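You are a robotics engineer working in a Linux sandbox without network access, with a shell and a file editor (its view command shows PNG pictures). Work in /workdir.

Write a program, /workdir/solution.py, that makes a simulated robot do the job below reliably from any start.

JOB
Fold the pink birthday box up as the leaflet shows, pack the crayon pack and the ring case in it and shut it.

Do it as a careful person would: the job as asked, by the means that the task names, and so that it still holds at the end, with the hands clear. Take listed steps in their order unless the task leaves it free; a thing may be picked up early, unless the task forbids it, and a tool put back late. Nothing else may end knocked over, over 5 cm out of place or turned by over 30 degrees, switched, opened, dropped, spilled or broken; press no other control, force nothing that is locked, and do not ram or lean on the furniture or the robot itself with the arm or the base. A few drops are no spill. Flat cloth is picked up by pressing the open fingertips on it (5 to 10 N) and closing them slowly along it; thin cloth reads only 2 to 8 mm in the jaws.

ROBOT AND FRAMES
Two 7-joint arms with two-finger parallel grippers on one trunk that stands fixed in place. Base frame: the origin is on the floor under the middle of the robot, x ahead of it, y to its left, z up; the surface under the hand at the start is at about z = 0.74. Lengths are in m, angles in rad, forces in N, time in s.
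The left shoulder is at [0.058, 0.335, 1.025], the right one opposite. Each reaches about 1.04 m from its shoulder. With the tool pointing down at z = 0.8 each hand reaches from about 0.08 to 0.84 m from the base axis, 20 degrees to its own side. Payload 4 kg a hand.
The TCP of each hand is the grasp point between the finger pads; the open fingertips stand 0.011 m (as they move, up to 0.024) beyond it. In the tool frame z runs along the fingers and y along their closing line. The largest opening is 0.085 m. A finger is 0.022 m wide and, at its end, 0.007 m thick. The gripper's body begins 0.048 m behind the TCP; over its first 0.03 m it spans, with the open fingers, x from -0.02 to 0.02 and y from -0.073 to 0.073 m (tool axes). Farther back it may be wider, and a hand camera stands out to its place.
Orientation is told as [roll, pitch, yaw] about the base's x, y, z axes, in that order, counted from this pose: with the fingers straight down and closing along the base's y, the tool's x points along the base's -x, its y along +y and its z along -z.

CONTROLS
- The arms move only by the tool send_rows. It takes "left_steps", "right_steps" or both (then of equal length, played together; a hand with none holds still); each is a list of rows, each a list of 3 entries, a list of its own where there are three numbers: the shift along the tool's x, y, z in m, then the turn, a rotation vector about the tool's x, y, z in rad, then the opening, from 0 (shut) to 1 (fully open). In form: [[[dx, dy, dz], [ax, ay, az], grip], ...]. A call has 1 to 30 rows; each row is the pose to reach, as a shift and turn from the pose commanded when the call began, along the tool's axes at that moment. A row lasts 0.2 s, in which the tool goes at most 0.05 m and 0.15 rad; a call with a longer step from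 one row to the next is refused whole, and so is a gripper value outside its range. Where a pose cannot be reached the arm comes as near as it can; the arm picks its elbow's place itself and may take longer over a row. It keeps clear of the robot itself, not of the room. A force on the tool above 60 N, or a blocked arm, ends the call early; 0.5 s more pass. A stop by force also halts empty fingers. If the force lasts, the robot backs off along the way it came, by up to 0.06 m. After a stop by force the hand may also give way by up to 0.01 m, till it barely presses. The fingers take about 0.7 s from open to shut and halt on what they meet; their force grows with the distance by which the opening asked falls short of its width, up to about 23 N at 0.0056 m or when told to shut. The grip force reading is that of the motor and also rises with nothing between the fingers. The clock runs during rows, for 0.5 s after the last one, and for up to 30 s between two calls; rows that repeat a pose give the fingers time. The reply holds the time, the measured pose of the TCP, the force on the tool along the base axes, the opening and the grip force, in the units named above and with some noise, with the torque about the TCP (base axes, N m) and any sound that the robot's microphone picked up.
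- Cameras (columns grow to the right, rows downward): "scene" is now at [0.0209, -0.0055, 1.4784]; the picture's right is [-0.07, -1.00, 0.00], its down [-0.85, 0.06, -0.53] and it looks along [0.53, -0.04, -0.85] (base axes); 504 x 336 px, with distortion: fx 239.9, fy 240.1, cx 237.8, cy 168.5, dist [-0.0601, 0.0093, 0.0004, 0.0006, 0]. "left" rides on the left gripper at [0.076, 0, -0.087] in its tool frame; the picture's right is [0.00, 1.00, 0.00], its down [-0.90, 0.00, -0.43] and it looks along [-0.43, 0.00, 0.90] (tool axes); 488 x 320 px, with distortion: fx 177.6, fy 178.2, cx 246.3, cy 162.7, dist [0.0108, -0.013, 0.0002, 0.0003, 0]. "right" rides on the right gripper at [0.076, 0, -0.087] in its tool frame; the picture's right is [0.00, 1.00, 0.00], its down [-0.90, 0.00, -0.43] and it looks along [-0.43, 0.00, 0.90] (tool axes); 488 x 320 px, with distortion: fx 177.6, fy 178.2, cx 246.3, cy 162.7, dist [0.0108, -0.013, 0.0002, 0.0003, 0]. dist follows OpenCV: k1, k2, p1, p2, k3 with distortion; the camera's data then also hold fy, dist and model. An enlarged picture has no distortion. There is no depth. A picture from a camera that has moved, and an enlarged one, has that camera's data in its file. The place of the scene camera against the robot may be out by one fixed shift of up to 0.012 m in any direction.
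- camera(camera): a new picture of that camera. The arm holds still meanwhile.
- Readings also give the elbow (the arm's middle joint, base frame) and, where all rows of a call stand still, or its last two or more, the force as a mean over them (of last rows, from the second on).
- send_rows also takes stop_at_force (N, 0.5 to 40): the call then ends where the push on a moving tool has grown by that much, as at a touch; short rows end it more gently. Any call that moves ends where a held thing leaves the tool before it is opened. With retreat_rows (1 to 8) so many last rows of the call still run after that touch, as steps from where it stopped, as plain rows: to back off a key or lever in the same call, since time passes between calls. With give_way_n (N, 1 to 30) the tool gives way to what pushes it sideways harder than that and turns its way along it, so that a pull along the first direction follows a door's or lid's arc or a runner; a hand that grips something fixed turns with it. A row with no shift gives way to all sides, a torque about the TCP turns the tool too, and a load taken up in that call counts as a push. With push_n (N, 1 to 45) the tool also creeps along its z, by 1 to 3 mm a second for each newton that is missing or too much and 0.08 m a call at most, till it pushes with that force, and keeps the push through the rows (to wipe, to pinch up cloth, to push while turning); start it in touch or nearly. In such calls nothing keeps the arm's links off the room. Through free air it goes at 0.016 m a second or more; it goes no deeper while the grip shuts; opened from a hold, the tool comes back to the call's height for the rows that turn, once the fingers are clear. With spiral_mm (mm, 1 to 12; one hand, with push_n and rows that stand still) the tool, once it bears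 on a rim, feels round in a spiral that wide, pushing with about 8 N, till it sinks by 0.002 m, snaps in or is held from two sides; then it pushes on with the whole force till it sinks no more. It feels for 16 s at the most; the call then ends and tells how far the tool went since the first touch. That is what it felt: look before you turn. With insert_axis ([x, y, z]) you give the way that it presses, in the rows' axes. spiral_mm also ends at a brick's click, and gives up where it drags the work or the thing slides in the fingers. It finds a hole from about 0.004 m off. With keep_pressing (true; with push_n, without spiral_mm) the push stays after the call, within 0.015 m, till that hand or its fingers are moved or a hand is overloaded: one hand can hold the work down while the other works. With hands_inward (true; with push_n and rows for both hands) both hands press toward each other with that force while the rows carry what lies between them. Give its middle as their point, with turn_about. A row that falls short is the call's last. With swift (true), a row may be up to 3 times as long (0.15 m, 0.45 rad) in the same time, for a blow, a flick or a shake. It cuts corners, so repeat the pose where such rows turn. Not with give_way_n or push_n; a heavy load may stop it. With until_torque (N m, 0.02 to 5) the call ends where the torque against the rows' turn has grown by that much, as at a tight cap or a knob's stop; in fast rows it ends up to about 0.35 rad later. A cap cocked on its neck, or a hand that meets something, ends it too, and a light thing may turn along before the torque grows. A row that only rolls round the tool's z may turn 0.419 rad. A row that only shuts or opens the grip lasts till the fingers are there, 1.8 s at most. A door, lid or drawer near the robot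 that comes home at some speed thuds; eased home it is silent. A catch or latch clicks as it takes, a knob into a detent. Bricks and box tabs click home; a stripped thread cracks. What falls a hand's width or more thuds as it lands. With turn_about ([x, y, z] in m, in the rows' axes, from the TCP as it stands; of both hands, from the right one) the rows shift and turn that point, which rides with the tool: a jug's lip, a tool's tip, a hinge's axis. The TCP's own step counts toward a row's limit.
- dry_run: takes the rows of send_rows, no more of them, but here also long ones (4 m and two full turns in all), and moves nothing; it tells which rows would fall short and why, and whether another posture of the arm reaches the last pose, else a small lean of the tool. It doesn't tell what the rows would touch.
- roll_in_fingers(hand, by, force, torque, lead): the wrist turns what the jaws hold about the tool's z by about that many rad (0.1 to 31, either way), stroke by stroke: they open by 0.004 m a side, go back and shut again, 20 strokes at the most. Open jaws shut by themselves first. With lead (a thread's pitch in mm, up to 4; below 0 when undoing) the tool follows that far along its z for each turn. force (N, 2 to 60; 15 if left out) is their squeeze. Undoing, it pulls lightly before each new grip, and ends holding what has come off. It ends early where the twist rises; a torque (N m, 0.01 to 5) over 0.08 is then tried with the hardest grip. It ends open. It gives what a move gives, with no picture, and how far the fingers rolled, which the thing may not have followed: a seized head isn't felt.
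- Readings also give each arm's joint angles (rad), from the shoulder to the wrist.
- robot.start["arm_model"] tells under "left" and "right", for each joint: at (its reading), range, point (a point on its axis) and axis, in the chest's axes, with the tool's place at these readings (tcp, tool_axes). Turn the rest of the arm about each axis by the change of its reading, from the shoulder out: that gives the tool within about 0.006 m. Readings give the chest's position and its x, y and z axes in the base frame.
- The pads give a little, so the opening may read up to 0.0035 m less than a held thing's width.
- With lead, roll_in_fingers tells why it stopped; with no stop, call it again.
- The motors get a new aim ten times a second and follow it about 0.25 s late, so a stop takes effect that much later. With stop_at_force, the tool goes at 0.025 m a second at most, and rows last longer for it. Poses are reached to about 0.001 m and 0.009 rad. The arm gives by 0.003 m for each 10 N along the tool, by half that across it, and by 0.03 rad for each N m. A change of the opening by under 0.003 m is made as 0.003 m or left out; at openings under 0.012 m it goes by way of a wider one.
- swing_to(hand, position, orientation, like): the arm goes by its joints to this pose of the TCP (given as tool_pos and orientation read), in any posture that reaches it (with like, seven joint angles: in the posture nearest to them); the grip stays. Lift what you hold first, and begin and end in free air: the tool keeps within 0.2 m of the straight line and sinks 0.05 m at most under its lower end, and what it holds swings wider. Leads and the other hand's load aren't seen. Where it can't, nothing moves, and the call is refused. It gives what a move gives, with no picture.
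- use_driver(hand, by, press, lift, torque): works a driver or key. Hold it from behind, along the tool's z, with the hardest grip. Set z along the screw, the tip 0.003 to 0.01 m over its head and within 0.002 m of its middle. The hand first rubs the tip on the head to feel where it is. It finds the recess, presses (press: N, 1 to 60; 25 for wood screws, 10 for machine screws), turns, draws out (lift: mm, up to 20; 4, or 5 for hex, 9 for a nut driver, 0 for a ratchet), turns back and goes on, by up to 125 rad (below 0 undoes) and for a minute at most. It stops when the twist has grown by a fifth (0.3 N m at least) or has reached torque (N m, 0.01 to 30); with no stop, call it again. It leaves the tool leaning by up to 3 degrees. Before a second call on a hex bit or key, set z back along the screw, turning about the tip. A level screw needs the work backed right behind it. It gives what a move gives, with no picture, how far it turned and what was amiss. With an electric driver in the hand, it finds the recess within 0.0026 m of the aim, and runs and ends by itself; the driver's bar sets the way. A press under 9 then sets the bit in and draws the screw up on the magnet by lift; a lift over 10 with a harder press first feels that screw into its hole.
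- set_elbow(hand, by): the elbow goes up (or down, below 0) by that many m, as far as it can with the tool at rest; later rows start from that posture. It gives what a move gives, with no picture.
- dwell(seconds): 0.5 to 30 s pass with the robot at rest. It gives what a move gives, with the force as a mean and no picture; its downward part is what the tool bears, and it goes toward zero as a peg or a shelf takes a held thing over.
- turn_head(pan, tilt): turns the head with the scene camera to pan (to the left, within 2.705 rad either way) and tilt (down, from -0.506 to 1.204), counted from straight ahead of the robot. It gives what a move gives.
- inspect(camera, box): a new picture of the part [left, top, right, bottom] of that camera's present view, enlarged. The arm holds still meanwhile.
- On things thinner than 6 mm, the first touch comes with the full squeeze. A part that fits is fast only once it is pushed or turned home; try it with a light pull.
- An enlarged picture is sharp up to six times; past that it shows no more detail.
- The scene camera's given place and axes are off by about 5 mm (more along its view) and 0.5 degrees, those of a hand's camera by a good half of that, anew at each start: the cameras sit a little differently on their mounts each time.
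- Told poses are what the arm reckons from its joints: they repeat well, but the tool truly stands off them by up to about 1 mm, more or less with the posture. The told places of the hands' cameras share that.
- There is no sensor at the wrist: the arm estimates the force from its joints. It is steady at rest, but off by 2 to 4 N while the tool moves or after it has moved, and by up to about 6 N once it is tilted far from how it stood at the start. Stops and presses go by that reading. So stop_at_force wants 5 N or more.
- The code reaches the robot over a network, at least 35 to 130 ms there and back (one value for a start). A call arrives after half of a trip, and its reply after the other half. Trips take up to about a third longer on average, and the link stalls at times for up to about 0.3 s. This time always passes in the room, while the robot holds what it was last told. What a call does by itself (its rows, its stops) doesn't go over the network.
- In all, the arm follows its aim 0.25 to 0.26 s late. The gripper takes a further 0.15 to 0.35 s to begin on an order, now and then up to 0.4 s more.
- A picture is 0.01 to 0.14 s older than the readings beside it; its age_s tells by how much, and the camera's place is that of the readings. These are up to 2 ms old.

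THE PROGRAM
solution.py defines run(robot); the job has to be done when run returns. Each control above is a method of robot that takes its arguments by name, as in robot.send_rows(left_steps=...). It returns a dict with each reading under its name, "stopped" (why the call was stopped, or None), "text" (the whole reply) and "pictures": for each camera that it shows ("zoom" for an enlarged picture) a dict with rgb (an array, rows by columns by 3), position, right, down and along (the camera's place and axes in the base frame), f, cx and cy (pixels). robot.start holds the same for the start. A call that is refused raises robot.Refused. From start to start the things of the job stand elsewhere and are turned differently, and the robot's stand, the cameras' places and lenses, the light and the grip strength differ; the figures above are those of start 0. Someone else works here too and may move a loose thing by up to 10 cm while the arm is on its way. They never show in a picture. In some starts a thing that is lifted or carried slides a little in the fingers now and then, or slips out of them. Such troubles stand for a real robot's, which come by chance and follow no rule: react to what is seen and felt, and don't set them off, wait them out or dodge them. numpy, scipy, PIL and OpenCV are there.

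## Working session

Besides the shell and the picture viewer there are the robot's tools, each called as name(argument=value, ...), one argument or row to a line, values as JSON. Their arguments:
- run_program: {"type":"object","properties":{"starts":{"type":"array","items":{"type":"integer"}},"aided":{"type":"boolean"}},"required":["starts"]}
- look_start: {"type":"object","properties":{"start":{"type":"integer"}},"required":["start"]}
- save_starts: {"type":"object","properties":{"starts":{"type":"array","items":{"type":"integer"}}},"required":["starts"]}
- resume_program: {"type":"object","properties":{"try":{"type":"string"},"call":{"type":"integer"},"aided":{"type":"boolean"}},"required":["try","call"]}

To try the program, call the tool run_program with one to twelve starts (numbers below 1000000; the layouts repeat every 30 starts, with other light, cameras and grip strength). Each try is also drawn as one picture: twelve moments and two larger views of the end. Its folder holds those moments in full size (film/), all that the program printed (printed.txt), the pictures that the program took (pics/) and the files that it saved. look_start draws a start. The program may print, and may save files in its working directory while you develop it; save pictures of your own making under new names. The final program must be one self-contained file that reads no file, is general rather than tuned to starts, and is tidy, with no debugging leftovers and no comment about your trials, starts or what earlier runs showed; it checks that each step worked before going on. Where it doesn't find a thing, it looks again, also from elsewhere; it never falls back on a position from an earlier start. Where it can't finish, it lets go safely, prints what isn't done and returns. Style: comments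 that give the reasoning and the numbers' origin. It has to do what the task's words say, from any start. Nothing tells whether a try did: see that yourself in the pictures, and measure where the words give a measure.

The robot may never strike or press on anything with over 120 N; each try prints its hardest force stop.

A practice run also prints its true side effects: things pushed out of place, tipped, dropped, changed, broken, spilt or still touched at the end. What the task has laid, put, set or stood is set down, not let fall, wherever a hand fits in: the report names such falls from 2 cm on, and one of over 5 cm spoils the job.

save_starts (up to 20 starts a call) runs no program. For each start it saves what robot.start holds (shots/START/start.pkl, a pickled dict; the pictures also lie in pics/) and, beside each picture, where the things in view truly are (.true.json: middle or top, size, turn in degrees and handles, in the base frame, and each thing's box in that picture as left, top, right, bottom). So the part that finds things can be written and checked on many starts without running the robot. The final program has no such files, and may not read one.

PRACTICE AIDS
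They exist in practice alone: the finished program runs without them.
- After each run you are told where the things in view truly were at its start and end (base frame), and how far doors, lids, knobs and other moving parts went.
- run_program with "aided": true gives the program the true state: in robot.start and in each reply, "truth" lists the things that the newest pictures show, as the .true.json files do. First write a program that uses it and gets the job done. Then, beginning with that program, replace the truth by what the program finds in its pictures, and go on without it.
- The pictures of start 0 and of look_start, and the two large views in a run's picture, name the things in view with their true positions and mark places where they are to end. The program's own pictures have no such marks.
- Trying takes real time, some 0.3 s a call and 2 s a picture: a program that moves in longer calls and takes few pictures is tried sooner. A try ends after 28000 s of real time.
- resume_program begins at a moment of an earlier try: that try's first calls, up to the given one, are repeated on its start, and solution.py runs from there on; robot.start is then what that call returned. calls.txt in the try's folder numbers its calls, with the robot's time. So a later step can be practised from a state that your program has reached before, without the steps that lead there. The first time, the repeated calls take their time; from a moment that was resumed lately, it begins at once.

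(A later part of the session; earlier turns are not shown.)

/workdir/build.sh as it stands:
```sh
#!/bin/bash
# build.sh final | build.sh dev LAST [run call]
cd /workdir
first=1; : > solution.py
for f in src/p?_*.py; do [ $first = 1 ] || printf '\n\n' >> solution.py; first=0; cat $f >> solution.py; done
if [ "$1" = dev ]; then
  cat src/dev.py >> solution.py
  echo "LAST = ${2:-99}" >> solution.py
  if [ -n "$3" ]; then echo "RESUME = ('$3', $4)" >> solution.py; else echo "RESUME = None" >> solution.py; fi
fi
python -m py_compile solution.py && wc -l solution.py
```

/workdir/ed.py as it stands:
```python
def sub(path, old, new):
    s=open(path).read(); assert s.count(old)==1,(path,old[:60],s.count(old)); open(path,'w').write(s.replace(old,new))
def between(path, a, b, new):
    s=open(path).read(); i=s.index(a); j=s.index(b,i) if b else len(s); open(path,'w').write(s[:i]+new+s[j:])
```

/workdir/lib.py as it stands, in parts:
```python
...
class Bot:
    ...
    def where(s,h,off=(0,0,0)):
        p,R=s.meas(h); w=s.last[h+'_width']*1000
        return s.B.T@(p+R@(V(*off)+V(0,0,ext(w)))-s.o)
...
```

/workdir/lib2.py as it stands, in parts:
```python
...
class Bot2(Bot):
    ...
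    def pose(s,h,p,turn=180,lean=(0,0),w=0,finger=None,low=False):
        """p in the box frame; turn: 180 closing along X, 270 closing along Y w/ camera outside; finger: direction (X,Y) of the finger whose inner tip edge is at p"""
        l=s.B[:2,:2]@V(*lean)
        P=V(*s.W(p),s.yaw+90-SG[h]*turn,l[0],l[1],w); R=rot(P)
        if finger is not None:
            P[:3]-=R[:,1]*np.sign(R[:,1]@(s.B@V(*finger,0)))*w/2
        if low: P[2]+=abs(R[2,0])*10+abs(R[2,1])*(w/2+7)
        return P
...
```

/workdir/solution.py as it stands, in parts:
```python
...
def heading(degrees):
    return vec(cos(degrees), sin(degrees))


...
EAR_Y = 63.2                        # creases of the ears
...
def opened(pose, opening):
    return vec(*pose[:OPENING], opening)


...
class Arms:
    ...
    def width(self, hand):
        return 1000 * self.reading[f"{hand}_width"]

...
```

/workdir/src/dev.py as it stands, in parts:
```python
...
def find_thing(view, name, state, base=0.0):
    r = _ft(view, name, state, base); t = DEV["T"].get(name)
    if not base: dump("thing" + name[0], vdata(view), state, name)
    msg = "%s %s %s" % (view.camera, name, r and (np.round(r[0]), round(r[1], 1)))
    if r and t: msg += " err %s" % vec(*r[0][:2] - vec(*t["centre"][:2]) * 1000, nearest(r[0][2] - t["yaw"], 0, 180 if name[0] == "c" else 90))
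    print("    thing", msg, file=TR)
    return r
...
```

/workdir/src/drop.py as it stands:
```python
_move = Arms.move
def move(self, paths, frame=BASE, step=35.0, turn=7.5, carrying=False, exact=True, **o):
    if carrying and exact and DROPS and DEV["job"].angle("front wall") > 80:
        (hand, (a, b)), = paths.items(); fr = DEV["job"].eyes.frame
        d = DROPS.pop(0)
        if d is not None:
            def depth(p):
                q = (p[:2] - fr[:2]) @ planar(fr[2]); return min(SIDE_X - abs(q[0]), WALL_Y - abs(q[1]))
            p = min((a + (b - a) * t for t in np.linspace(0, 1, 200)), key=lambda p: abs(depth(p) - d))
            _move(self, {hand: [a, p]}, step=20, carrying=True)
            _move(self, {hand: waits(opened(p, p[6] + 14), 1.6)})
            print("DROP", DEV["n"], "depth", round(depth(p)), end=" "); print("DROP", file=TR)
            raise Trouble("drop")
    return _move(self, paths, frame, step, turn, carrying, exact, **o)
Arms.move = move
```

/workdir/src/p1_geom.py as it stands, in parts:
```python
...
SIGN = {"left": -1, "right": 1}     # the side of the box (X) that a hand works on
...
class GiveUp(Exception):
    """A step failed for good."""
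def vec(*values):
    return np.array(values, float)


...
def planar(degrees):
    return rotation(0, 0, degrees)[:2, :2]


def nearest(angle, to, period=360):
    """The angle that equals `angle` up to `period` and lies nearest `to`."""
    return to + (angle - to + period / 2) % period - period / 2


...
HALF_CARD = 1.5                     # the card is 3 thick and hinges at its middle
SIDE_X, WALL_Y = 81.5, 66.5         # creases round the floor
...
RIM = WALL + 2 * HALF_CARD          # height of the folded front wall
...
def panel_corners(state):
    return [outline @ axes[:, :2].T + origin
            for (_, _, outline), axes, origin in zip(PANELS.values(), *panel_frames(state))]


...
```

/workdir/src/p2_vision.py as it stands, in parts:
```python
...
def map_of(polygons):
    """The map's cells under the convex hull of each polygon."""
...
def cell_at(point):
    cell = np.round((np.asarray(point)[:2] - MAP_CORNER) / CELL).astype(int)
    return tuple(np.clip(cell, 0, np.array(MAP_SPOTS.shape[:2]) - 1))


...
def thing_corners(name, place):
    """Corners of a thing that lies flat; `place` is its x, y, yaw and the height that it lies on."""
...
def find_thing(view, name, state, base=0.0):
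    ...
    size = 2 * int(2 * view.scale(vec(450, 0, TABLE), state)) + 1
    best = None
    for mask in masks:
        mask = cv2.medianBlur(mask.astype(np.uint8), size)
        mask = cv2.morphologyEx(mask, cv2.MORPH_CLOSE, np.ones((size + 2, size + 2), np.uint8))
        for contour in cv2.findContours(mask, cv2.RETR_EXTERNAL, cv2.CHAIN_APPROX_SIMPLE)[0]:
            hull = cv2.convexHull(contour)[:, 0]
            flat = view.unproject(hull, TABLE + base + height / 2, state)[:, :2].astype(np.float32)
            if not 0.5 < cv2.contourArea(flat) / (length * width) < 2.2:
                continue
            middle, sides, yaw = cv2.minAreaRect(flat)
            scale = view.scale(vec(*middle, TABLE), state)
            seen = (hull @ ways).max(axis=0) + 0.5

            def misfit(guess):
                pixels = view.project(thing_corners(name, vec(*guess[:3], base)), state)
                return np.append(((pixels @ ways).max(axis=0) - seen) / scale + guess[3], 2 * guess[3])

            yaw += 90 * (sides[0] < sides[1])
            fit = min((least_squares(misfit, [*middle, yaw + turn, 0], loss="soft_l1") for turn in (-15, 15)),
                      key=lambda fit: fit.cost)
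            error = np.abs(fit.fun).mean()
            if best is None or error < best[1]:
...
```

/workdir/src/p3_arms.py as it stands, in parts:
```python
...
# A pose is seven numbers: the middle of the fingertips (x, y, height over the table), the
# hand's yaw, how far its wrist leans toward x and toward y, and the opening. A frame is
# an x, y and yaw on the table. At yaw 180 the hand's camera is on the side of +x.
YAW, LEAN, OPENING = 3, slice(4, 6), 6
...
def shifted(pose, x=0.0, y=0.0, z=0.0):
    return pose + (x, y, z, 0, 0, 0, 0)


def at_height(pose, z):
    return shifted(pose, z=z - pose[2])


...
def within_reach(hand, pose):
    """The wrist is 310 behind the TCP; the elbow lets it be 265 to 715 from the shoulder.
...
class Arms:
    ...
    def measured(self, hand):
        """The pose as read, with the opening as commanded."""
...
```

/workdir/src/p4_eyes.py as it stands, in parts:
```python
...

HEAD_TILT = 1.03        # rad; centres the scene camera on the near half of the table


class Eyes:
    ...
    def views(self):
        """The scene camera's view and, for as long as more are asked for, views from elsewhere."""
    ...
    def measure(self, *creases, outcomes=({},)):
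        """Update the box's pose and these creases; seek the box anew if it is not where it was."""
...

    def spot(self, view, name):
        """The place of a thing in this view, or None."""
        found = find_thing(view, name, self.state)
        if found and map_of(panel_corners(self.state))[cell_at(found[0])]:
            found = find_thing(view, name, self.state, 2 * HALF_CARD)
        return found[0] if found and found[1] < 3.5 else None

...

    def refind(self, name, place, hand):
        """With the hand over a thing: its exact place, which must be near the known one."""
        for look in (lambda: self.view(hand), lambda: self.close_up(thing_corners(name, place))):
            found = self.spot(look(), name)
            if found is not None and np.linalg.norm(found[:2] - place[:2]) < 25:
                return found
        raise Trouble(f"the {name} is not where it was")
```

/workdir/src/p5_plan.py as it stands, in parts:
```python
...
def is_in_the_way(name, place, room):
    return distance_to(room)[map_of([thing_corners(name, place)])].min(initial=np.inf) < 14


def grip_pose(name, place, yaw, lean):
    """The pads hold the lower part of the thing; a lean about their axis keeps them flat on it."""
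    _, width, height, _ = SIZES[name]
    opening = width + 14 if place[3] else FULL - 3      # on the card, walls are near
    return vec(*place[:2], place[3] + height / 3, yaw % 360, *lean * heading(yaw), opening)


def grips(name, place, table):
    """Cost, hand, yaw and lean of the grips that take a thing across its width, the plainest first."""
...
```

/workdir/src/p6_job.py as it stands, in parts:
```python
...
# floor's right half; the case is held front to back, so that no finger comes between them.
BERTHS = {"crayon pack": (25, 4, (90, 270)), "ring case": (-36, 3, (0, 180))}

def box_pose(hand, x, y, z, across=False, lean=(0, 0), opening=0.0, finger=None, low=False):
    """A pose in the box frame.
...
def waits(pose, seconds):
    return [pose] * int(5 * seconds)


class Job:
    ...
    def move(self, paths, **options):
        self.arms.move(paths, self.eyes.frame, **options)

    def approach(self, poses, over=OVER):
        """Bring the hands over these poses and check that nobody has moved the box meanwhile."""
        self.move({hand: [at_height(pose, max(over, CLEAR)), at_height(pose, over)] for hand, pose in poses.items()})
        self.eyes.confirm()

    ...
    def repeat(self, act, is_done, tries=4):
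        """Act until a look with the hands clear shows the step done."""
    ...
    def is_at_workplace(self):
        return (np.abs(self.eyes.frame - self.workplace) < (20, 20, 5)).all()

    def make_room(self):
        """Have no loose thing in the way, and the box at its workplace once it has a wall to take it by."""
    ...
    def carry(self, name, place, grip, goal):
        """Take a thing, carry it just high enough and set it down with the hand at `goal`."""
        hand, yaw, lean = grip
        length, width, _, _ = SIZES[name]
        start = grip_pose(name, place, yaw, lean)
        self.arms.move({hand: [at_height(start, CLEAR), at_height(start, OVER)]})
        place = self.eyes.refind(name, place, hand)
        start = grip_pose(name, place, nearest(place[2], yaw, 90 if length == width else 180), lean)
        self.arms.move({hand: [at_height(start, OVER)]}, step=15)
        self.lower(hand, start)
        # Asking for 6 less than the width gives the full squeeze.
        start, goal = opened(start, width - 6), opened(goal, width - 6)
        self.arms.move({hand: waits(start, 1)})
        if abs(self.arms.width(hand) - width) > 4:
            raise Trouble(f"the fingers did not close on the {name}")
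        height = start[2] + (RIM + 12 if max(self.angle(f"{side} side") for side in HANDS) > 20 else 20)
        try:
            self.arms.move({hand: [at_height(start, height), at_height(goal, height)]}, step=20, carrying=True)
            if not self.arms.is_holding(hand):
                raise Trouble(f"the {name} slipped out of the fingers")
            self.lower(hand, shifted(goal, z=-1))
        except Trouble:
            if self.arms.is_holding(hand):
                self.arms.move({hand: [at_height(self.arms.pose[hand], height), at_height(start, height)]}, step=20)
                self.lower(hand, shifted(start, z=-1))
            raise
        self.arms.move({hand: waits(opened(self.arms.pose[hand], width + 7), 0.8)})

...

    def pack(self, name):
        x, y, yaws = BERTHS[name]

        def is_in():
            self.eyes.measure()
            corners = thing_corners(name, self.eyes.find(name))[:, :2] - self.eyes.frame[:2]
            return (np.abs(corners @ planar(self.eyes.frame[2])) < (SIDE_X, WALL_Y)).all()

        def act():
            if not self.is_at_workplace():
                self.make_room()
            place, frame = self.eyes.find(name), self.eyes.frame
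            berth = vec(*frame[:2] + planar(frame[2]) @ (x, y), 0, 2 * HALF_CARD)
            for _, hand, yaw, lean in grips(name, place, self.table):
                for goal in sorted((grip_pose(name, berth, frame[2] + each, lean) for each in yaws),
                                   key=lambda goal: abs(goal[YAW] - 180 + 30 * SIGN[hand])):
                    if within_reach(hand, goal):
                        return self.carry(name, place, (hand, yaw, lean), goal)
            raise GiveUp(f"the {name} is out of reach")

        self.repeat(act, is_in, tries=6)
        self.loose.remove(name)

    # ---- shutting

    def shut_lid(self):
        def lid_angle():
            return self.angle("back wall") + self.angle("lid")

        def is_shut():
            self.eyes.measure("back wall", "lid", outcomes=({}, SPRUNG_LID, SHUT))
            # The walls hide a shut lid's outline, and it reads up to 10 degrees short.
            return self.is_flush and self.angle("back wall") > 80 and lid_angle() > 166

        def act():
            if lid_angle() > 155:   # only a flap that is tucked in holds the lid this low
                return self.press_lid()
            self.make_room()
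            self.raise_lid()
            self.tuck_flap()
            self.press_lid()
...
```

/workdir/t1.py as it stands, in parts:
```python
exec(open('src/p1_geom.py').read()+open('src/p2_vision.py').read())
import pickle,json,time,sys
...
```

View /workdir/runs/065_start116/film.png

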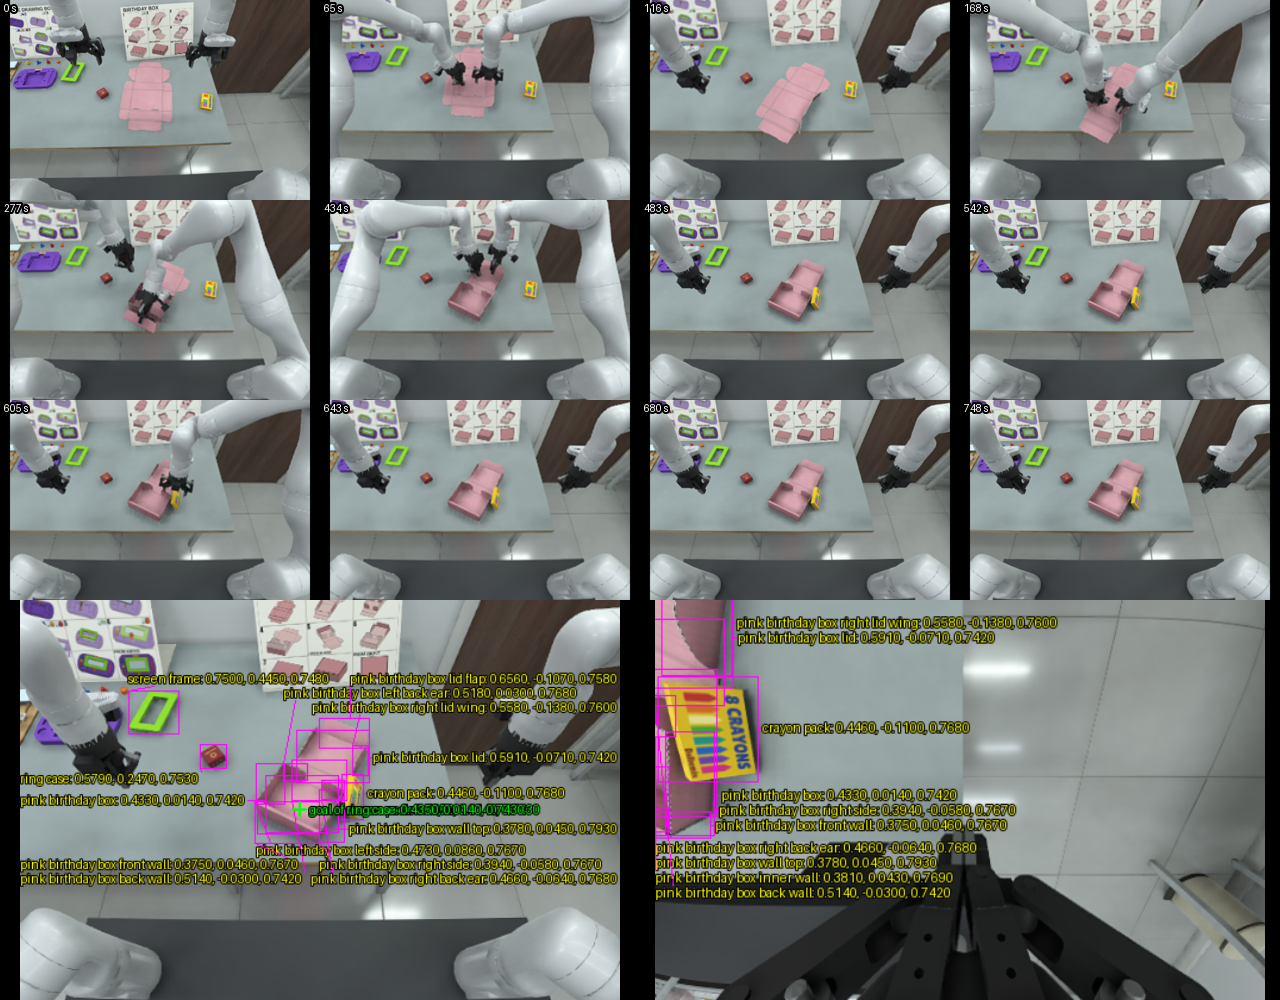

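```bash
cd /workdir; python - <<'E'
from ed import sub, between
p='src/p6_job.py'
sub(p,'''BERTHS = {"crayon pack": (25, 4, (90, 270)), "ring case": (-36, 3, (0, 180))}''','''BERTHS = {"crayon pack": ((27, 4), (90, 270)), "ring case": ((-34, 3), (0, 180))}''')
between(p,'''    def pack(self, name):''','''    # ---- shutting''','''    def pack(self, name):
        berth, yaws = BERTHS[name]
        place, is_set, tries = None, False, 0

        def is_in():
            nonlocal place
            self.eyes.measure()
            place = self.eyes.find(name, may_lean=tries > 0)
            # A thing that fell in is taken up again and set down, if the fingers can get at it.
            return is_well_inside(name, place, self.eyes.frame) and (is_set or tries > 4)

        def act():
            nonlocal is_set, tries
            is_set, tries = False, tries + 1
            if place[3] == LEANING:
                return self.pull_clear(place, berth)
            if not self.is_at_workplace() and not place[3]:
                return self.make_room()
            frame = self.eyes.frame
            spot = vec(*frame[:2] + planar(frame[2]) @ berth, 0, 2 * HALF_CARD)
            for _, hand, yaw, lean in grips(name, place, self.table):
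                for goal in sorted((grip_pose(name, spot, frame[2] + each, lean) for each in yaws),
                                   key=lambda goal: abs(goal[YAW] - 180 + 30 * SIGN[hand])):
                    if within_reach(hand, goal):
                        self.carry(name, place, (hand, yaw, lean), goal)
                        is_set = True
                        return
            raise GiveUp(f"the {name} is out of reach")

        self.repeat(act, is_in, tries=8)
        self.loose.remove(name)

    def pull_clear(self, place, berth):
        """Draw a thing that fell against a wall away from it under the fingertips, till it lies flat."""
        spot = in_frame(place, self.eyes.frame)
        beyond = np.abs(spot) - (SIDE_X, WALL_Y)
        way = 50 * np.sign(spot) * (beyond == beyond.max()) if beyond.max() > 0 else berth - spot
        hand = "left" if spot[0] < 0 else "right"
        down = box_pose(hand, *spot, 12, True)
        self.approach({hand: down}, 90)
        self.move({hand: [down]}, step=5, exact=False, stop_at_force=6)
        self.move({hand: [shifted(at_height(down, self.arms.pose[hand][2]), *way)]}, step=2, exact=False, push_n=6)
        self.arms.pose[hand] = self.arms.measured(hand)

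''')
p='src/p4_eyes.py'
between(p,'''    def spot(self''','''    def refind(self''','''    def spot(self, view, name, may_lean=False):
        """The place of a thing in this view, or None."""
        found, card = find_thing(view, name, self.state), panel_corners(self.state)
        if found and map_of(card)[cell_at(found[0])]:
            found = find_thing(view, name, self.state, 2 * HALF_CARD)
        if (may_lean and found and is_in_the_way(name, found[0], map_of(card[:1]))
                and not is_well_inside(name, found[0], self.frame)):
            found = find_thing(view, name, self.state, LEANING)
        # An outline fits to under 2 when the thing lies flat, and to about 5 when it leans.
        return found[0] if found and found[1] < (8 if found[0][3] == LEANING else 3.5) else None

    def find(self, name, may_lean=False):
        for view in self.views():
            place = self.spot(view, name, may_lean)
            if place is not None:
                return place
        raise GiveUp(f"the {name} is nowhere to be seen")

''')
sub(p,'''HEAD_TILT = 1.03        # rad; centres the scene camera on the near half of the table
''','''HEAD_TILT = 1.03        # rad; centres the scene camera on the near half of the table
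LEANING = RIM / 3       # a thing that leans on a wall has its middle about this much higher
''')
p='src/p5_plan.py'
sub(p,'''def grip_pose(''','''def is_well_inside(name, place, frame):
    """Whether a thing in the box leaves room along the walls for the lid's wings and flap."""
    return (np.abs(in_frame(thing_corners(name, place), frame) - (0, 6)) < (75, 58)).all()


def grip_pose(''')
sub('src/p1_geom.py','''def nearest(''','''def in_frame(points, frame):
    """The x and y of points as seen in a frame, which is an x, y and yaw on the table."""
    return (points[..., :2] - frame[:2]) @ planar(frame[2])


def nearest(''')
sub('src/p3_arms.py','''# hand's yaw, how far its wrist leans toward x and toward y, and the opening. A frame is
# an x, y and yaw on the table. At yaw 180 the hand's camera is on the side of +x.''','''# hand's yaw, how far its wrist leans toward x and toward y, and the opening.
# At yaw 180 the hand's camera is on the side of +x.''')
sub('src/p2_vision.py','''            if not 0.5 < cv2.contourArea(flat) / (length * width) < 2.2:
                continue
            middle, sides, yaw = cv2.minAreaRect(flat)
''','''            middle, sides, yaw = cv2.minAreaRect(flat)
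            is_near = middle[0] > 150 and np.hypot(*middle) < 1000     # before the robot and within its reach
            if not is_near or not 0.5 < cv2.contourArea(flat) / (length * width) < 2.2:
                continue
''')
E
sed -i 's/    if not base: dump("thing"/    if base != 3: dump("thing"/' src/dev.py
./build.sh dev 11 065_start116 257; grep -c . solution.py
```

```text
1753 solution.py
1460
```

```bash
cd /workdir; ./build.sh dev 11 061_start116 230; cat src/drop.py >> solution.py; echo "DROPS=[-12, 12, 35]" >> solution.py
```

```text
1753 solution.py
```

resume_program(
  try="061_start116",
  call=230,
  aided=true,
)

```text
start 116: the program ran to its end; ended at 533 s after 59 calls; force stops 0; side effects: none; picture: runs/066_start116/film.png
truly, at the start (base frame, m): pink birthday box middle [0.537, 0.014, 0.742], turned -95.0 degrees; crayon pack middle [0.508, -0.294, 0.748], turned 164.0 degrees; pink birthday box inside top [0.538, 0.013, 0.743], turned -95.0 degrees; ring case middle [0.579, 0.247, 0.753], turned 128.0 degrees; pink birthday box right side middle [0.527, -0.093, 0.742], turned to -0.0 degrees (shut 90.0, open 0.0); pink birthday box right front ear middle [0.435, -0.085, 0.742], turned to -0.0 degrees (shut 90.0, open 0.0); pink birthday box right back ear middle [0.619, -0.101, 0.742], turned to -0.0 degrees (shut 90.0, open 0.0); pink birthday box left front ear middle [0.454, 0.128, 0.742], turned to -0.0 degrees (shut 90.0, open 0.0); pink birthday box left side middle [0.546, 0.12, 0.742], turned to -0.0 degrees (shut 90.0, open 0.0); pink birthday box left back ear middle [0.638, 0.112, 0.742], turned to -0.0 degrees (shut 90.0, open 0.0); pink birthday box right lid wing middle [0.71, -0.098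, 0.742], turned to -0.0 degrees (shut 90.0, open 0.0); pink birthday box front wall middle [0.445, 0.022, 0.742], turned to -0.1 degrees (shut 90.0, open 0.0); pink birthday box wall top middle [0.416, 0.024, 0.742], turned to -0.0 degrees (shut 90.0, open 0.0); pink birthday box back wall middle [0.629, 0.005, 0.742], turned to -0.0 degrees (shut 90.0, open 0.0); pink birthday box inner wall middle [0.388, 0.027, 0.742], turned to 0.0 degrees (shut 90.0, open 0.0); pink birthday box lid middle [0.715, -0.002, 0.742], turned to 0.1 degrees (shut 90.0, open 0.0)
truly, at the end (base frame, m): pink birthday box middle [0.434, 0.018, 0.741], turned -119.0 degrees; crayon pack middle [0.424, -0.026, 0.751], turned 151.0 degrees; pink birthday box inside top [0.436, 0.017, 0.743], turned -119.0 degrees; ring case middle [0.579, 0.247, 0.753], turned 128.0 degrees; pink birthday box left front ear middle [0.404, 0.095, 0.768], turned to 89.6 degrees (shut 90.0, open 0.0); pink birthday box right lid wing middle [0.558, -0.135, 0.76], turned to 97.6 degrees (shut 90.0, open 0.0); pink birthday box left side middle [0.474, 0.09, 0.767], turned to 88.8 degrees (shut 90.0, open 0.0); pink birthday box wall top middle [0.378, 0.048, 0.793], turned to 79.4 degrees (shut 90.0, open 0.0); pink birthday box right side middle [0.395, -0.053, 0.767], turned to 90.9 degrees (shut 90.0, open 0.0); pink birthday box right back ear middle [0.466, -0.06, 0.767], turned to 84.9 degrees (shut 90.0, open 0.0); pink birthday box front wall middle [0.376, 0.05, 0.767], turned to 89.5 degrees (shut 90.0, open 0.0); pink birthday box inner wall middle [0.382, 0.047, 0.769], turned to 99.7 degrees (shut 90.0, open 0.0); pink birthday box left back ear middle [0.519, 0.033, 0.768], turned to 82.2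 degrees (shut 90.0, open 0.0); screen frame middle [0.75, 0.445, 0.748], turned -10.0 degrees; pink birthday box lid middle [0.591, -0.069, 0.742], turned to -0.5 degrees (shut 90.0, open 0.0); pink birthday box back wall middle [0.515, -0.027, 0.742], turned to 0.3 degrees (shut 90.0, open 0.0)
truly, parts that move: pink birthday box right side turns from 90 (shut) to 0 (open) degrees: -0 at the start, -0 to 91.5 on the way, 90.9 at the end; pink birthday box right front ear turns from 90 (shut) to 0 (open) degrees: -0 at the start, -0 to 89.6 on the way, 89.6 at the end; pink birthday box right back ear turns from 90 (shut) to 0 (open) degrees: -0 at the start, -0 to 85.2 on the way, 84.9 at the end; pink birthday box left front ear turns from 90 (shut) to 0 (open) degrees: -0 at the start, -0 to 89.6 on the way, 89.6 at the end; pink birthday box left side turns from 90 (shut) to 0 (open) degrees: -0 at the start, -0 to 88.8 on the way, 88.8 at the end; pink birthday box left back ear turns from 90 (shut) to 0 (open) degrees: -0 at the start, -0 to 82.3 on the way, 82.2 at the end; pink birthday box right lid wing turns from 90 (shut) to 0 (open) degrees: -0 at the start, -0 to 97.8 on the way, 97.6 at the end; pink birthday box front wall turns from 90 (shut) to 0 (open) degrees: -0.1 at the start, -0.1 to 89.6 on the way, 89.5 at the end
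DROP 241 depth -12 Trying again: drop.
DROP 253 depth 12 Trying again: drop.
  ! 261 : " in row 7 (right hand): the force on the tool changed by as much as was asked; the commanded pose now lies 
DROP 275 depth 35 Trying again: drop.
  ! 284 : " in row 7 (right hand): the force on the tool changed by as much as was asked; the commanded pose now lies 
Trying again: something was in the hand's way.
231 lfe90 rw98 ls89 rs91 rbe85 wt79 fw90 iw100 lbe82 f52 lw99 rfe90|k0.52
```

```bash
cd /workdir; grep -v -E "camera $|inspect $|dwell|fit share" runs/066_start116/trace.txt | sed -E 's/l \[-29[^]]*\] F\[[^]]*\] w0.0 //' | cut -c1-190 | sed -n 8,75p
```

```text
239 458  r [233. 212.  14.] F[ 1. -1. -2.] w54.8 cp@[ 509. -292.  750.  164.    0.] 
240 461  r [94. 71. 72.] F[ 1.  1. -1.] w54.8 cp@[ 453. -102.  817.  155.    0.] 
241 463  r [94. 71. 70.] F[ 2. -1. -0.] w63.3 cp@[ 424. -154.  748.  155.  180.] 
DROP
242 464  r [ 94.  71. 111.] F[ 1. -0. -1.] w63.3 
243 467  r [355. 153. 156.] F[ 0. -2. -2.] w0.0 
    thing scene crayon pack (array([ 428., -153.,  154.,    0.]), np.float64(1.0)) err [ 4.2  0.9 -0.8]
247 470  r [150.  73.  58.] F[ 0.  1. -0.] w82.8 
    thing right crayon pack (array([ 425., -153.,  155.,    0.]), np.float64(0.5)) err [ 1.   0.7 -0.4]
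249 471  r [152.  71.  70.] F[-0.  1. -0.] w82.8 
250 474  r [151.  71.   7.] F[ 2. -0.  3.] w82.8 
251 476  r [152.  70.  15.] F[ 1.  1. -4.] w54.8 cp@[ 425. -153.  751.  155.  180.] 
252 479  r [70. 27. 72.] F[ 2.  1. -0.] w54.8 cp@[426. -60. 817. 153. 180.] 
253 481  r [69. 27. 69.] F[ 1.  1. -0.] w63.3 cp@[426. -60. 800. 152. 178.] 
DROP
254 482  r [ 70.  27. 110.] F[ 0.  1. -2.] w63.3 
255 484  r [355. 153. 156.] F[ 0. -0. -1.] w0.0 
    thing scene crayon pack (array([460., -65., 152.,   0.]), np.float64(0.9)) err [34.1 -4.5 -0.1]
    thing scene crayon pack (array([458., -64., 152.,   3.]), np.float64(0.9)) err [32.3 -4.3 -0.1]
    thing scene crayon pack (array([449., -63., 152.,  18.]), np.float64(0.9)) err [23.3 -2.8 -0.1]
259 489  r [61. 49. 90.] F[ 2.  1. -1.] w0.0 
261 491  r [61. 49. 68.] F[ 0. -0. -0.] w0.0 {'stopped': "stopped in row 7 (right hand): the force on the tool changed by as much as was asked; the commanded pose now lies on the row's line,
262 498  r [26.  4. 23.] F[-1.  2.  0.] w0.0 cp@[419. -35. 751. 151. 180.] rs=92 
263 499  r [ 27.   3. 111.] F[ 0. -1. -2.] w0.0 
264 503  r [354. 154. 150.] F[-0. -2. -1.] w0.0 
265 505 swing_to right[-0.52, 0.3, -0.48, 2.02, 0.18, 0.86, -0.06]->[-0.88, 0.44, -1.01, 2.02, 0.47, 0.93, -0.38] 
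    thing scene crayon pack (array([429., -32., 150.,   0.]), np.float64(1.6)) err [ 9.8  2.6 -1.1]
    thing scene crayon pack (array([427., -32., 150.,   3.]), np.float64(1.6)) err [ 8.1  2.8 -1.1]
269 509  r [45. 15. 62.] F[ 1. -2.  1.] w69.6 
270 0 camera rfe=90 
    thing right crayon pack (array([417., -33., 151.,   0.]), np.float64(0.9)) err [-1.5  2.1  0.3]
    thing right crayon pack (array([419., -33., 151.,   3.]), np.float64(1.0)) err [-0.3  1.5  0.3]
271 510  r [49.  8. 70.] F[ 0.  1. -0.] w69.6 
272 513  r [49.  8.  8.] F[ 2. -0. -0.] w69.6 
273 514  r [50.  8. 13.] F[ 1.  1. -2.] w58.0 b@[ 436.   18.  742. -119.    0.] cp@[420. -33. 752. 151. 180.] 
274 516  r [47.  7. 74.] F[ 1. -0. -2.] w58.0 b@[ 437.   22.  808. -119.    0.] cp@[421. -29. 818. 151. 180.] 
275 518  r [47.  8. 72.] F[ 2. -0.  0.] w62.8 b@[ 434.   18.  741. -119.    0.] cp@[424. -26. 751. 151. 180.] 
DROP
276 519  r [ 47.   8. 111.] F[ 1. -1. -1.] w62.8 
277 522  r [355. 154. 156.] F[ 0. -0. -0.] w0.0 
    thing scene crayon pack (array([430., -25., 149.,   0.]), np.float64(1.0)) err [ 6.1  0.6 -2.1]
    thing scene crayon pack (array([428., -25., 149.,   3.]), np.float64(1.1)) err [ 4.4  0.8 -2.1]
281 526  r [42. 14. 63.] F[ 1. -0.  1.] w69.2 
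    thing right crayon pack (array([422., -23., 151.,   0.]), np.float64(0.9)) err [-1.7  2.5 -0.4]
    thing right crayon pack (array([423., -24., 151.,   3.]), np.float64(1.0)) err [-0.6  1.9 -0.4]
283 527  r [43.  9. 70.] F[ 1.  1. -1.] w69.2 
284 529  r [42.  9. 51.] F[ 1. -0.  3.] w69.2 {'stopped': "stopped in row 7 (right hand): the force on the tool changed by as much as was asked; the commanded pose now lies on the row's line
285 530  r [ 43.   8. 110.] F[ 2. -0. -4.] w69.2 
286 532  r [358. 155. 155.] F[-1. -2. -2.] w0.0 
    thing scene crayon pack (array([430., -25., 149.,   0.]), np.float64(1.0)) err [ 6.3  0.7 -2.2]
    thing scene crayon pack (array([429., -25., 149.,   3.]), np.float64(1.0)) err [ 4.7  0.8 -2.2]
```

```bash
cd /workdir; python - <<'E'
from ed import sub, between
p='src/p6_job.py'
sub(p,'''            if place[3] == LEANING:
                return self.pull_clear(place, berth)
            if not self.is_at_workplace() and not place[3]:
                return self.make_room()
            frame = self.eyes.frame
''','''            frame = self.eyes.frame
            is_inside = is_well_inside(name, place, frame)
            if place[3] == LEANING or is_inside and np.linalg.norm(in_frame(place, frame) - berth) > 9:
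                return self.pull_clear(place, berth)
            if not is_inside and not self.is_at_workplace():
                return self.make_room()
''')
sub(p,'''        if abs(self.arms.width(hand) - width) > 4:
''','''        if not -4 < self.arms.width(hand) - width < 2:      # the pads give; a wall caught too would add 3
''')
sub(p,'''        """Draw a thing that fell against a wall away from it under the fingertips, till it lies flat."""''','''        """Draw a thing that fell near a wall away from it under the fingertips; if it leans, that lays it flat."""''')
sub(p,'''        self.move({hand: [shifted(at_height(down, self.arms.pose[hand][2]), *way)]}, step=2, exact=False, push_n=6)
''','''        touch = at_height(down, self.arms.pose[hand][2])
        self.move({hand: waits(touch, 0.6) + [shifted(touch, *way)]}, step=2, exact=False, push_n=6)
''')
E
./build.sh dev 12 061_start116 230; cat src/drop.py >> solution.py; echo "DROPS=[30, None, 5, -8, None]" >> solution.py
```

```text
1755 solution.py
```

resume_program(
  try="061_start116",
  call=230,
  aided=true,
)

```text
start 116: the program ran to its end; ended at 606 s after 86 calls; force stops 0; side effects: crayon pack was let fall 4 cm into its place; picture: runs/067_start116/film.png
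truly, at the start (base frame, m): pink birthday box middle [0.537, 0.014, 0.742], turned -95.0 degrees; crayon pack middle [0.508, -0.294, 0.748], turned 164.0 degrees; pink birthday box inside top [0.538, 0.013, 0.743], turned -95.0 degrees; ring case middle [0.579, 0.247, 0.753], turned 128.0 degrees; pink birthday box right side middle [0.527, -0.093, 0.742], turned to -0.0 degrees (shut 90.0, open 0.0); pink birthday box right front ear middle [0.435, -0.085, 0.742], turned to -0.0 degrees (shut 90.0, open 0.0); pink birthday box right back ear middle [0.619, -0.101, 0.742], turned to -0.0 degrees (shut 90.0, open 0.0); pink birthday box left front ear middle [0.454, 0.128, 0.742], turned to -0.0 degrees (shut 90.0, open 0.0); pink birthday box left side middle [0.546, 0.12, 0.742], turned to -0.0 degrees (shut 90.0, open 0.0); pink birthday box left back ear middle [0.638, 0.112, 0.742], turned to -0.0 degrees (shut 90.0, open 0.0); pink birthday box right lid wing middle [0.71, -0.098, 0.742], turned to -0.0 degrees (shut 90.0, open 0.0); pink birthday box front wall middle [0.445, 0.022, 0.742], turned to -0.1 degrees (shut 90.0, open 0.0); pink birthday box wall top middle [0.416, 0.024, 0.742], turned to -0.0 degrees (shut 90.0, open 0.0); pink birthday box back wall middle [0.629, 0.005, 0.742], turned to -0.0 degrees (shut 90.0, open 0.0); pink birthday box inner wall middle [0.388, 0.027, 0.742], turned to 0.0 degrees (shut 90.0, open 0.0); pink birthday box lid middle [0.715, -0.002, 0.742], turned to 0.1 degrees (shut 90.0, open 0.0)
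truly, at the end (base frame, m): pink birthday box middle [0.43, 0.01, 0.741], turned -118.0 degrees; crayon pack middle [0.417, -0.047, 0.769], turned 152.0 degrees; pink birthday box inside top [0.432, 0.01, 0.743], turned -118.0 degrees; ring case middle [0.579, 0.247, 0.753], turned 128.0 degrees; pink birthday box right lid wing middle [0.556, -0.141, 0.76], turned to 97.7 degrees (shut 90.0, open 0.0); pink birthday box left front ear middle [0.399, 0.087, 0.768], turned to 89.6 degrees (shut 90.0, open 0.0); pink birthday box left side middle [0.469, 0.083, 0.767], turned to 88.8 degrees (shut 90.0, open 0.0); pink birthday box right back ear middle [0.47, -0.074, 0.768], turned to 67.2 degrees (shut 90.0, open 0.0); pink birthday box right side middle [0.392, -0.062, 0.767], turned to 88.6 degrees (shut 90.0, open 0.0); pink birthday box wall top middle [0.374, 0.04, 0.793], turned to 79.3 degrees (shut 90.0, open 0.0); pink birthday box front wall middle [0.371, 0.042, 0.767], turned to 89.5 degrees (shut 90.0, open 0.0); pink birthday box inner wall middle [0.378, 0.038, 0.768], turned to 99.7 degrees (shut 90.0, open 0.0); pink birthday box left back ear middle [0.515, 0.026, 0.768], turned to 82.2 degrees (shut 90.0, open 0.0); pink birthday box lid middle [0.589, -0.074, 0.742], turned to -0.0 degrees (shut 90.0, open 0.0); screen frame middle [0.75, 0.445, 0.748], turned -10.0 degrees; pink birthday box back wall middle [0.512, -0.033, 0.741], turned to -0.0 degrees (shut 90.0, open 0.0)
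truly, parts that move: pink birthday box right side turns from 90 (shut) to 0 (open) degrees: -0 at the start, -0 to 88.9 on the way, 88.6 at the end; pink birthday box right front ear turns from 90 (shut) to 0 (open) degrees: -0 at the start, -0 to -0 on the way, -0 at the end; pink birthday box right back ear turns from 90 (shut) to 0 (open) degrees: -0 at the start, -0 to 84.9 on the way, 67.2 at the end; pink birthday box left front ear turns from 90 (shut) to 0 (open) degrees: -0 at the start, -0 to 89.6 on the way, 89.6 at the end; pink birthday box left side turns from 90 (shut) to 0 (open) degrees: -0 at the start, -0 to 88.8 on the way, 88.8 at the end; pink birthday box left back ear turns from 90 (shut) to 0 (open) degrees: -0 at the start, -0 to 82.3 on the way, 82.2 at the end; pink birthday box right lid wing turns from 90 (shut) to 0 (open) degrees: -0 at the start, -0 to 97.8 on the way, 97.7 at the end; pink birthday box front wall turns from 90 (shut) to 0 (open) degrees: -0.1 at the start, -0.1 to 89.5 on the way, 89.5 at the end
DROP 241 depth 30 Trying again: drop.
  ! 249 : " in row 11 (right hand): the force on the tool changed by as much as was asked; the commanded pose now lies
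  ? fit 255 share 0.82  err [ 2.4 -0.3 -0.4] {'rbe': 21}
  ! 259 : " in row 10 (right hand): the force on the tool changed by as much as was asked; the commanded pose now lies
  ? fit 265 share 0.83  err [ 2.3 -0.4 -0.4] {'rbe': 21}
  ! 269 : " in row 10 (right hand): the force on the tool changed by as much as was asked; the commanded pose now lies
  ? fit 275 share 0.83  err [ 2.2 -0.6 -0.4] {'rbe': 22}
  ! 279 : " in row 10 (right hand): the force on the tool changed by as much as was asked; the commanded pose now lies
  ? fit 285 share 0.83  err [ 2.2  0.3 -0.4] {'rbe': 22}
  ! 289 : " in row 10 (right hand): the force on the tool changed by as much as was asked; the commanded pose now lies
  ? fit 295 share 0.83  err [ 2.2  0.3 -0.4] {'rbe': 21}
  ! 299 : " in row 11 (right hand): the force on the tool changed by as much as was asked; the commanded pose now lies
  ! 309 : " in row 11 (right hand): the force on the tool changed by as much as was asked; the commanded pose now lies
FAILED 231 packing the crayon pack GiveUp('drop')
k0.52
```

```bash
cd /workdir; grep -v -E "camera $|inspect $|dwell|fit share" runs/067_start116/trace.txt | sed -E 's/l \[-(29|30)[^]]*\] F\[[^]]*\] w0.0 //; s/r \[35[^]]*\] F\[[^]]*\] w0.0 //' | cut -c1-150 | sed -n 9,110p
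```

```text
240 462  r [52. 29. 72.] F[ 2. -1. -1.] w55.2 cp@[436. -45. 816. 153.   0.] 
241 464  r [52. 29. 69.] F[ 2. -0.  0.] w63.3 cp@[432. -45. 776. 150.  34.] 
DROP
242 465  r [ 52.  29. 110.] F[ 0.  1. -2.] w63.3 
243 467  
    thing scene crayon pack (array([455., -45., 154.,   0.]), np.float64(1.8)) err [22.6 -0.3  4.3]
    thing scene crayon pack (array([453., -45., 154.,   3.]), np.float64(1.7)) err [20.8 -0.   4.3]
    thing scene crayon pack (array([444., -44., 154.,  18.]), np.float64(1.6)) err [11.9  1.   4.5]
247 472  r [46. 35. 90.] F[ 2. -0. -0.] w0.0 
249 475  r [45. 35. 53.] F[-0. -1. -1.] w0.0 cp@[434. -45. 776. 149.  29.] rbe=64 {'stopped': "stopped in row 11 (right hand): the force on the tool c
250 480  r [29.  4. 33.] F[2. 2. 1.] w0.0 
251 481  r [ 28.   4. 110.] F[ 2. -0. -2.] w0.0 
252 485  
253 487 swing_to right[-0.56, 0.3, -0.55, 2.03, 0.21, 0.86, -0.09]->[-0.87, 0.44, -1.0, 2.01, 0.46, 0.94, -0.37] 
    thing scene crayon pack (array([455., -47., 154.,   0.]), np.float64(1.5)) err [20.6 -2.   4.1]
    thing scene crayon pack (array([453., -47., 154.,   3.]), np.float64(1.5)) err [18.8 -1.8  4.1]
    thing scene crayon pack (array([444., -46., 154.,  18.]), np.float64(1.4)) err [ 9.9 -0.7  4.2]
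257 492  r [48. 36. 89.] F[1. 2. 0.] w0.0 
259 494  r [47. 35. 53.] F[1. 1. 1.] w0.0 {'stopped': "stopped in row 10 (right hand): the force on the tool changed by as much as was asked; the comm
260 500  r [27.  3. 32.] F[2. 2. 3.] w0.0 
261 501  r [ 28.   4. 110.] F[ 1.  0. -1.] w0.0 
262 505  
263 507 swing_to right[-0.51, 0.3, -0.47, 2.03, 0.17, 0.85, -0.05]->[-0.87, 0.44, -1.0, 2.01, 0.46, 0.94, -0.37] 
    thing scene crayon pack (array([455., -47., 154.,   0.]), np.float64(1.6)) err [21.9 -0.8  3.6]
    thing scene crayon pack (array([453., -47., 154.,   3.]), np.float64(1.6)) err [20.1 -0.6  3.6]
    thing scene crayon pack (array([444., -45., 154.,  18.]), np.float64(1.5)) err [11.2  0.5  3.7]
267 511  r [47. 35. 90.] F[ 1.  0. -0.] w0.0 
269 514  r [46. 36. 53.] F[ 1. -1.  1.] w0.0 rbe=61 {'stopped': "stopped in row 10 (right hand): the force on the tool changed by as much as was asked
270 519  r [26.  4. 33.] F[2. 0. 5.] w0.0 
271 520  r [ 27.   5. 109.] F[ 2. -0. -2.] w0.0 rbe=64 
272 524  
273 526 swing_to right[-0.52, 0.3, -0.48, 2.03, 0.18, 0.85, -0.07]->[-0.88, 0.44, -1.01, 2.01, 0.47, 0.94, -0.38] 
    thing scene crayon pack (array([454., -47., 154.,   0.]), np.float64(1.6)) err [21.2 -1.7  4.1]
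    thing scene crayon pack (array([452., -46., 154.,   3.]), np.float64(1.6)) err [19.4 -1.4  4.1]
    thing scene crayon pack (array([444., -45., 154.,  18.]), np.float64(1.5)) err [10.5 -0.3  4.3]
277 531  r [47. 35. 90.] F[ 0. -1. -1.] w0.0 
279 534  r [47. 34. 53.] F[0. 0. 0.] w0.0 b@[ 433.   12.  741. -118.    0.] rbe=61 {'stopped': "stopped in row 10 (right hand): the force on the tool 
280 539  r [27.  4. 33.] F[1. 1. 2.] w0.0 
281 540  r [ 27.   4. 110.] F[ 1.  1. -1.] w0.0 rbe=64 
282 544  
283 546 swing_to right[-0.53, 0.3, -0.49, 2.03, 0.18, 0.85, -0.06]->[-0.87, 0.44, -1.0, 2.01, 0.46, 0.94, -0.37] 
    thing scene crayon pack (array([454., -46., 154.,   0.]), np.float64(1.8)) err [20.6 -1.4  4.8]
    thing scene crayon pack (array([452., -46., 154.,   3.]), np.float64(1.8)) err [18.8 -1.2  4.9]
    thing scene crayon pack (array([443., -45., 154.,  18.]), np.float64(1.7)) err [ 9.9 -0.1  5.1]
287 551  r [47. 34. 90.] F[ 1. -0.  0.] w0.0 
289 554  r [47. 34. 53.] F[-0.  0.  2.] w0.0 {'stopped': "stopped in row 10 (right hand): the force on the tool changed by as much as was asked; the c
290 559  r [28.  3. 33.] F[2. 1. 1.] w0.0 
291 560  r [ 27.   4. 110.] F[ 2.  1. -2.] w0.0 
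292 564  
293 566 swing_to right[-0.5, 0.29, -0.46, 2.03, 0.17, 0.85, -0.06]->[-0.87, 0.44, -1.0, 2.01, 0.46, 0.94, -0.38] 
    thing scene crayon pack (array([454., -46., 154.,   0.]), np.float64(1.5)) err [21.  -1.3  4.6]
    thing scene crayon pack (array([452., -46., 154.,   3.]), np.float64(1.5)) err [19.2 -1.1  4.6]
    thing scene crayon pack (array([443., -45., 154.,  18.]), np.float64(1.4)) err [10.3  0.   4.8]
297 570  r [47. 35. 90.] F[ 2. -1.  1.] w0.0 
299 573  r [46. 35. 53.] F[ 1. -1.  0.] w0.0 cp@[420. -45. 770. 152.  50.] rbe=66 {'stopped': "stopped in row 11 (right hand): the force on the tool c
300 578  r [28.  4. 19.] F[1. 1. 0.] w0.0 
301 580  r [ 28.   4. 111.] F[ 2. -1. -0.] w0.0 
302 583  
303 586 swing_to right[-0.5, 0.3, -0.46, 2.03, 0.16, 0.85, -0.05]->[-0.87, 0.44, -1.01, 2.01, 0.46, 0.94, -0.37] 
    thing scene crayon pack (array([437., -47., 151.,   0.]), np.float64(5.3)) err [17.6 -2.1 -1.1]
    thing scene crayon pack (array([435., -47., 151.,   3.]), np.float64(5.3)) err [15.8 -1.9 -1.1]
    thing scene crayon pack (array([426., -46., 151.,  18.]), np.float64(5.3)) err [ 7.2 -0.8 -1.4]
307 590  r [54. 20. 90.] F[ 1. -0.  0.] w0.0 
309 593  r [53. 20. 48.] F[ 2. -1.  0.] w0.0 b@[ 431.   11.  741. -118.    0.] cp@[418. -46. 769. 152.  50.] {'stopped': "stopped in row 11 (right han
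310 598  r [28.  4. 19.] F[2. 1. 2.] w0.0 
311 599  r [ 28.   3. 110.] F[ 1.  0. -1.] w0.0 
312 603  
313 605 swing_to right[-0.47, 0.28, -0.42, 2.04, 0.15, 0.85, -0.04]->[-0.87, 0.44, -1.0, 2.01, 0.46, 0.94, -0.38] 
    thing scene crayon pack (array([434., -50., 151.,   0.]), np.float64(5.2)) err [17.2 -2.7 -1.2]
    thing scene crayon pack (array([433., -49., 151.,   3.]), np.float64(5.1)) err [15.6 -2.5 -1.2]
    thing scene crayon pack (array([424., -48., 151.,  18.]), np.float64(5.1)) err [ 6.9 -1.3 -1.2]
```

```bash
cd /workdir; python - <<'E'
from ed import sub, between
p='src/p6_job.py'
sub(p,'''            is_inside = is_well_inside(name, place, frame)
            if place[3] == LEANING or is_inside and np.linalg.norm(in_frame(place, frame) - berth) > 9:
                return self.pull_clear(place, berth)
            if not is_inside and not self.is_at_workplace():
                return self.make_room()
''','''            is_inside = is_well_inside(name, place, frame)
            # Along the walls the fingers need more room than the lid does.
            if place[3] == LEANING or is_inside and overhangs(name, place, frame).max() > -9:
                return self.push_off_wall(name, place)
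            if not is_inside and not self.is_at_workplace():
                return self.make_room()
''')
between(p,'''    def pull_clear(self''','''    # ---- shutting''','''    def push_off_wall(self, name, place):
        """Sweep a fallen thing off a wall's rim, go down astride that wall and part the two by opening."""
        out = np.round(heading(90 * overhangs(name, place, self.eyes.frame).argmax()))
        spot, across = in_frame(place, self.eyes.frame), bool(out[1])
        on_wall = np.where(out, out * (SIDE_X, EAR_Y), np.clip(spot, (-55, -35), (55, 35)))
        way = out * np.sign((spot - on_wall) @ out)
        hand = "left" if on_wall[0] < 0 else "right"

        def astride(past, z):
            return box_pose(hand, *on_wall + past * way, z, across, opening=14 if out[1] < 0 else 8)

        self.approach({hand: astride(-40, 0)}, 90)
        self.move({hand: [astride(past, RIM + 3) for past in (-40, 10, 0)]}, step=8)
        self.move({hand: [astride(0, 14)]}, step=5, exact=False, stop_at_force=12)
        self.arms.move({hand: waits(opened(self.arms.pose[hand], 24 if across and way @ out < 0 else 46), 1.4)})

''')
p='src/p5_plan.py'
between(p,'''def is_well_inside(''','''def grip_pose(''','''def overhangs(name, place, frame):
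    """How far a thing reaches into the room that the lid's wings and flap need: right, back, left, front."""
    corners = in_frame(thing_corners(name, place), frame)
    return np.append(corners.max(axis=0), -corners.min(axis=0)) - (75, 66, 75, 54)


def is_well_inside(name, place, frame):
    return overhangs(name, place, frame).max() < 0


''')
E
./build.sh dev 12 061_start116 230; cat src/drop.py >> solution.py; echo "DROPS=[30, None, 5, -8, None]" >> solution.py
cat > tr.sh <<'E'
grep -v -E "camera $|inspect $|dwell|fit share|swing_to|^[0-9]+ [0-9]+ +$" runs/$1/trace.txt | sed -E 's/l \[-(29|30|31)[^]]*\] F\[[^]]*\] w0.0 //; s/r \[3[3-5][^]]*\] F\[[^]]*\] w0.0 //; s/array|np.float64//g; s/\{.stopped.*/STOP/' | grep -v -E "^[0-9]+ [0-9]+ +$" | cut -c1-130
E
```

```text
1764 solution.py
```

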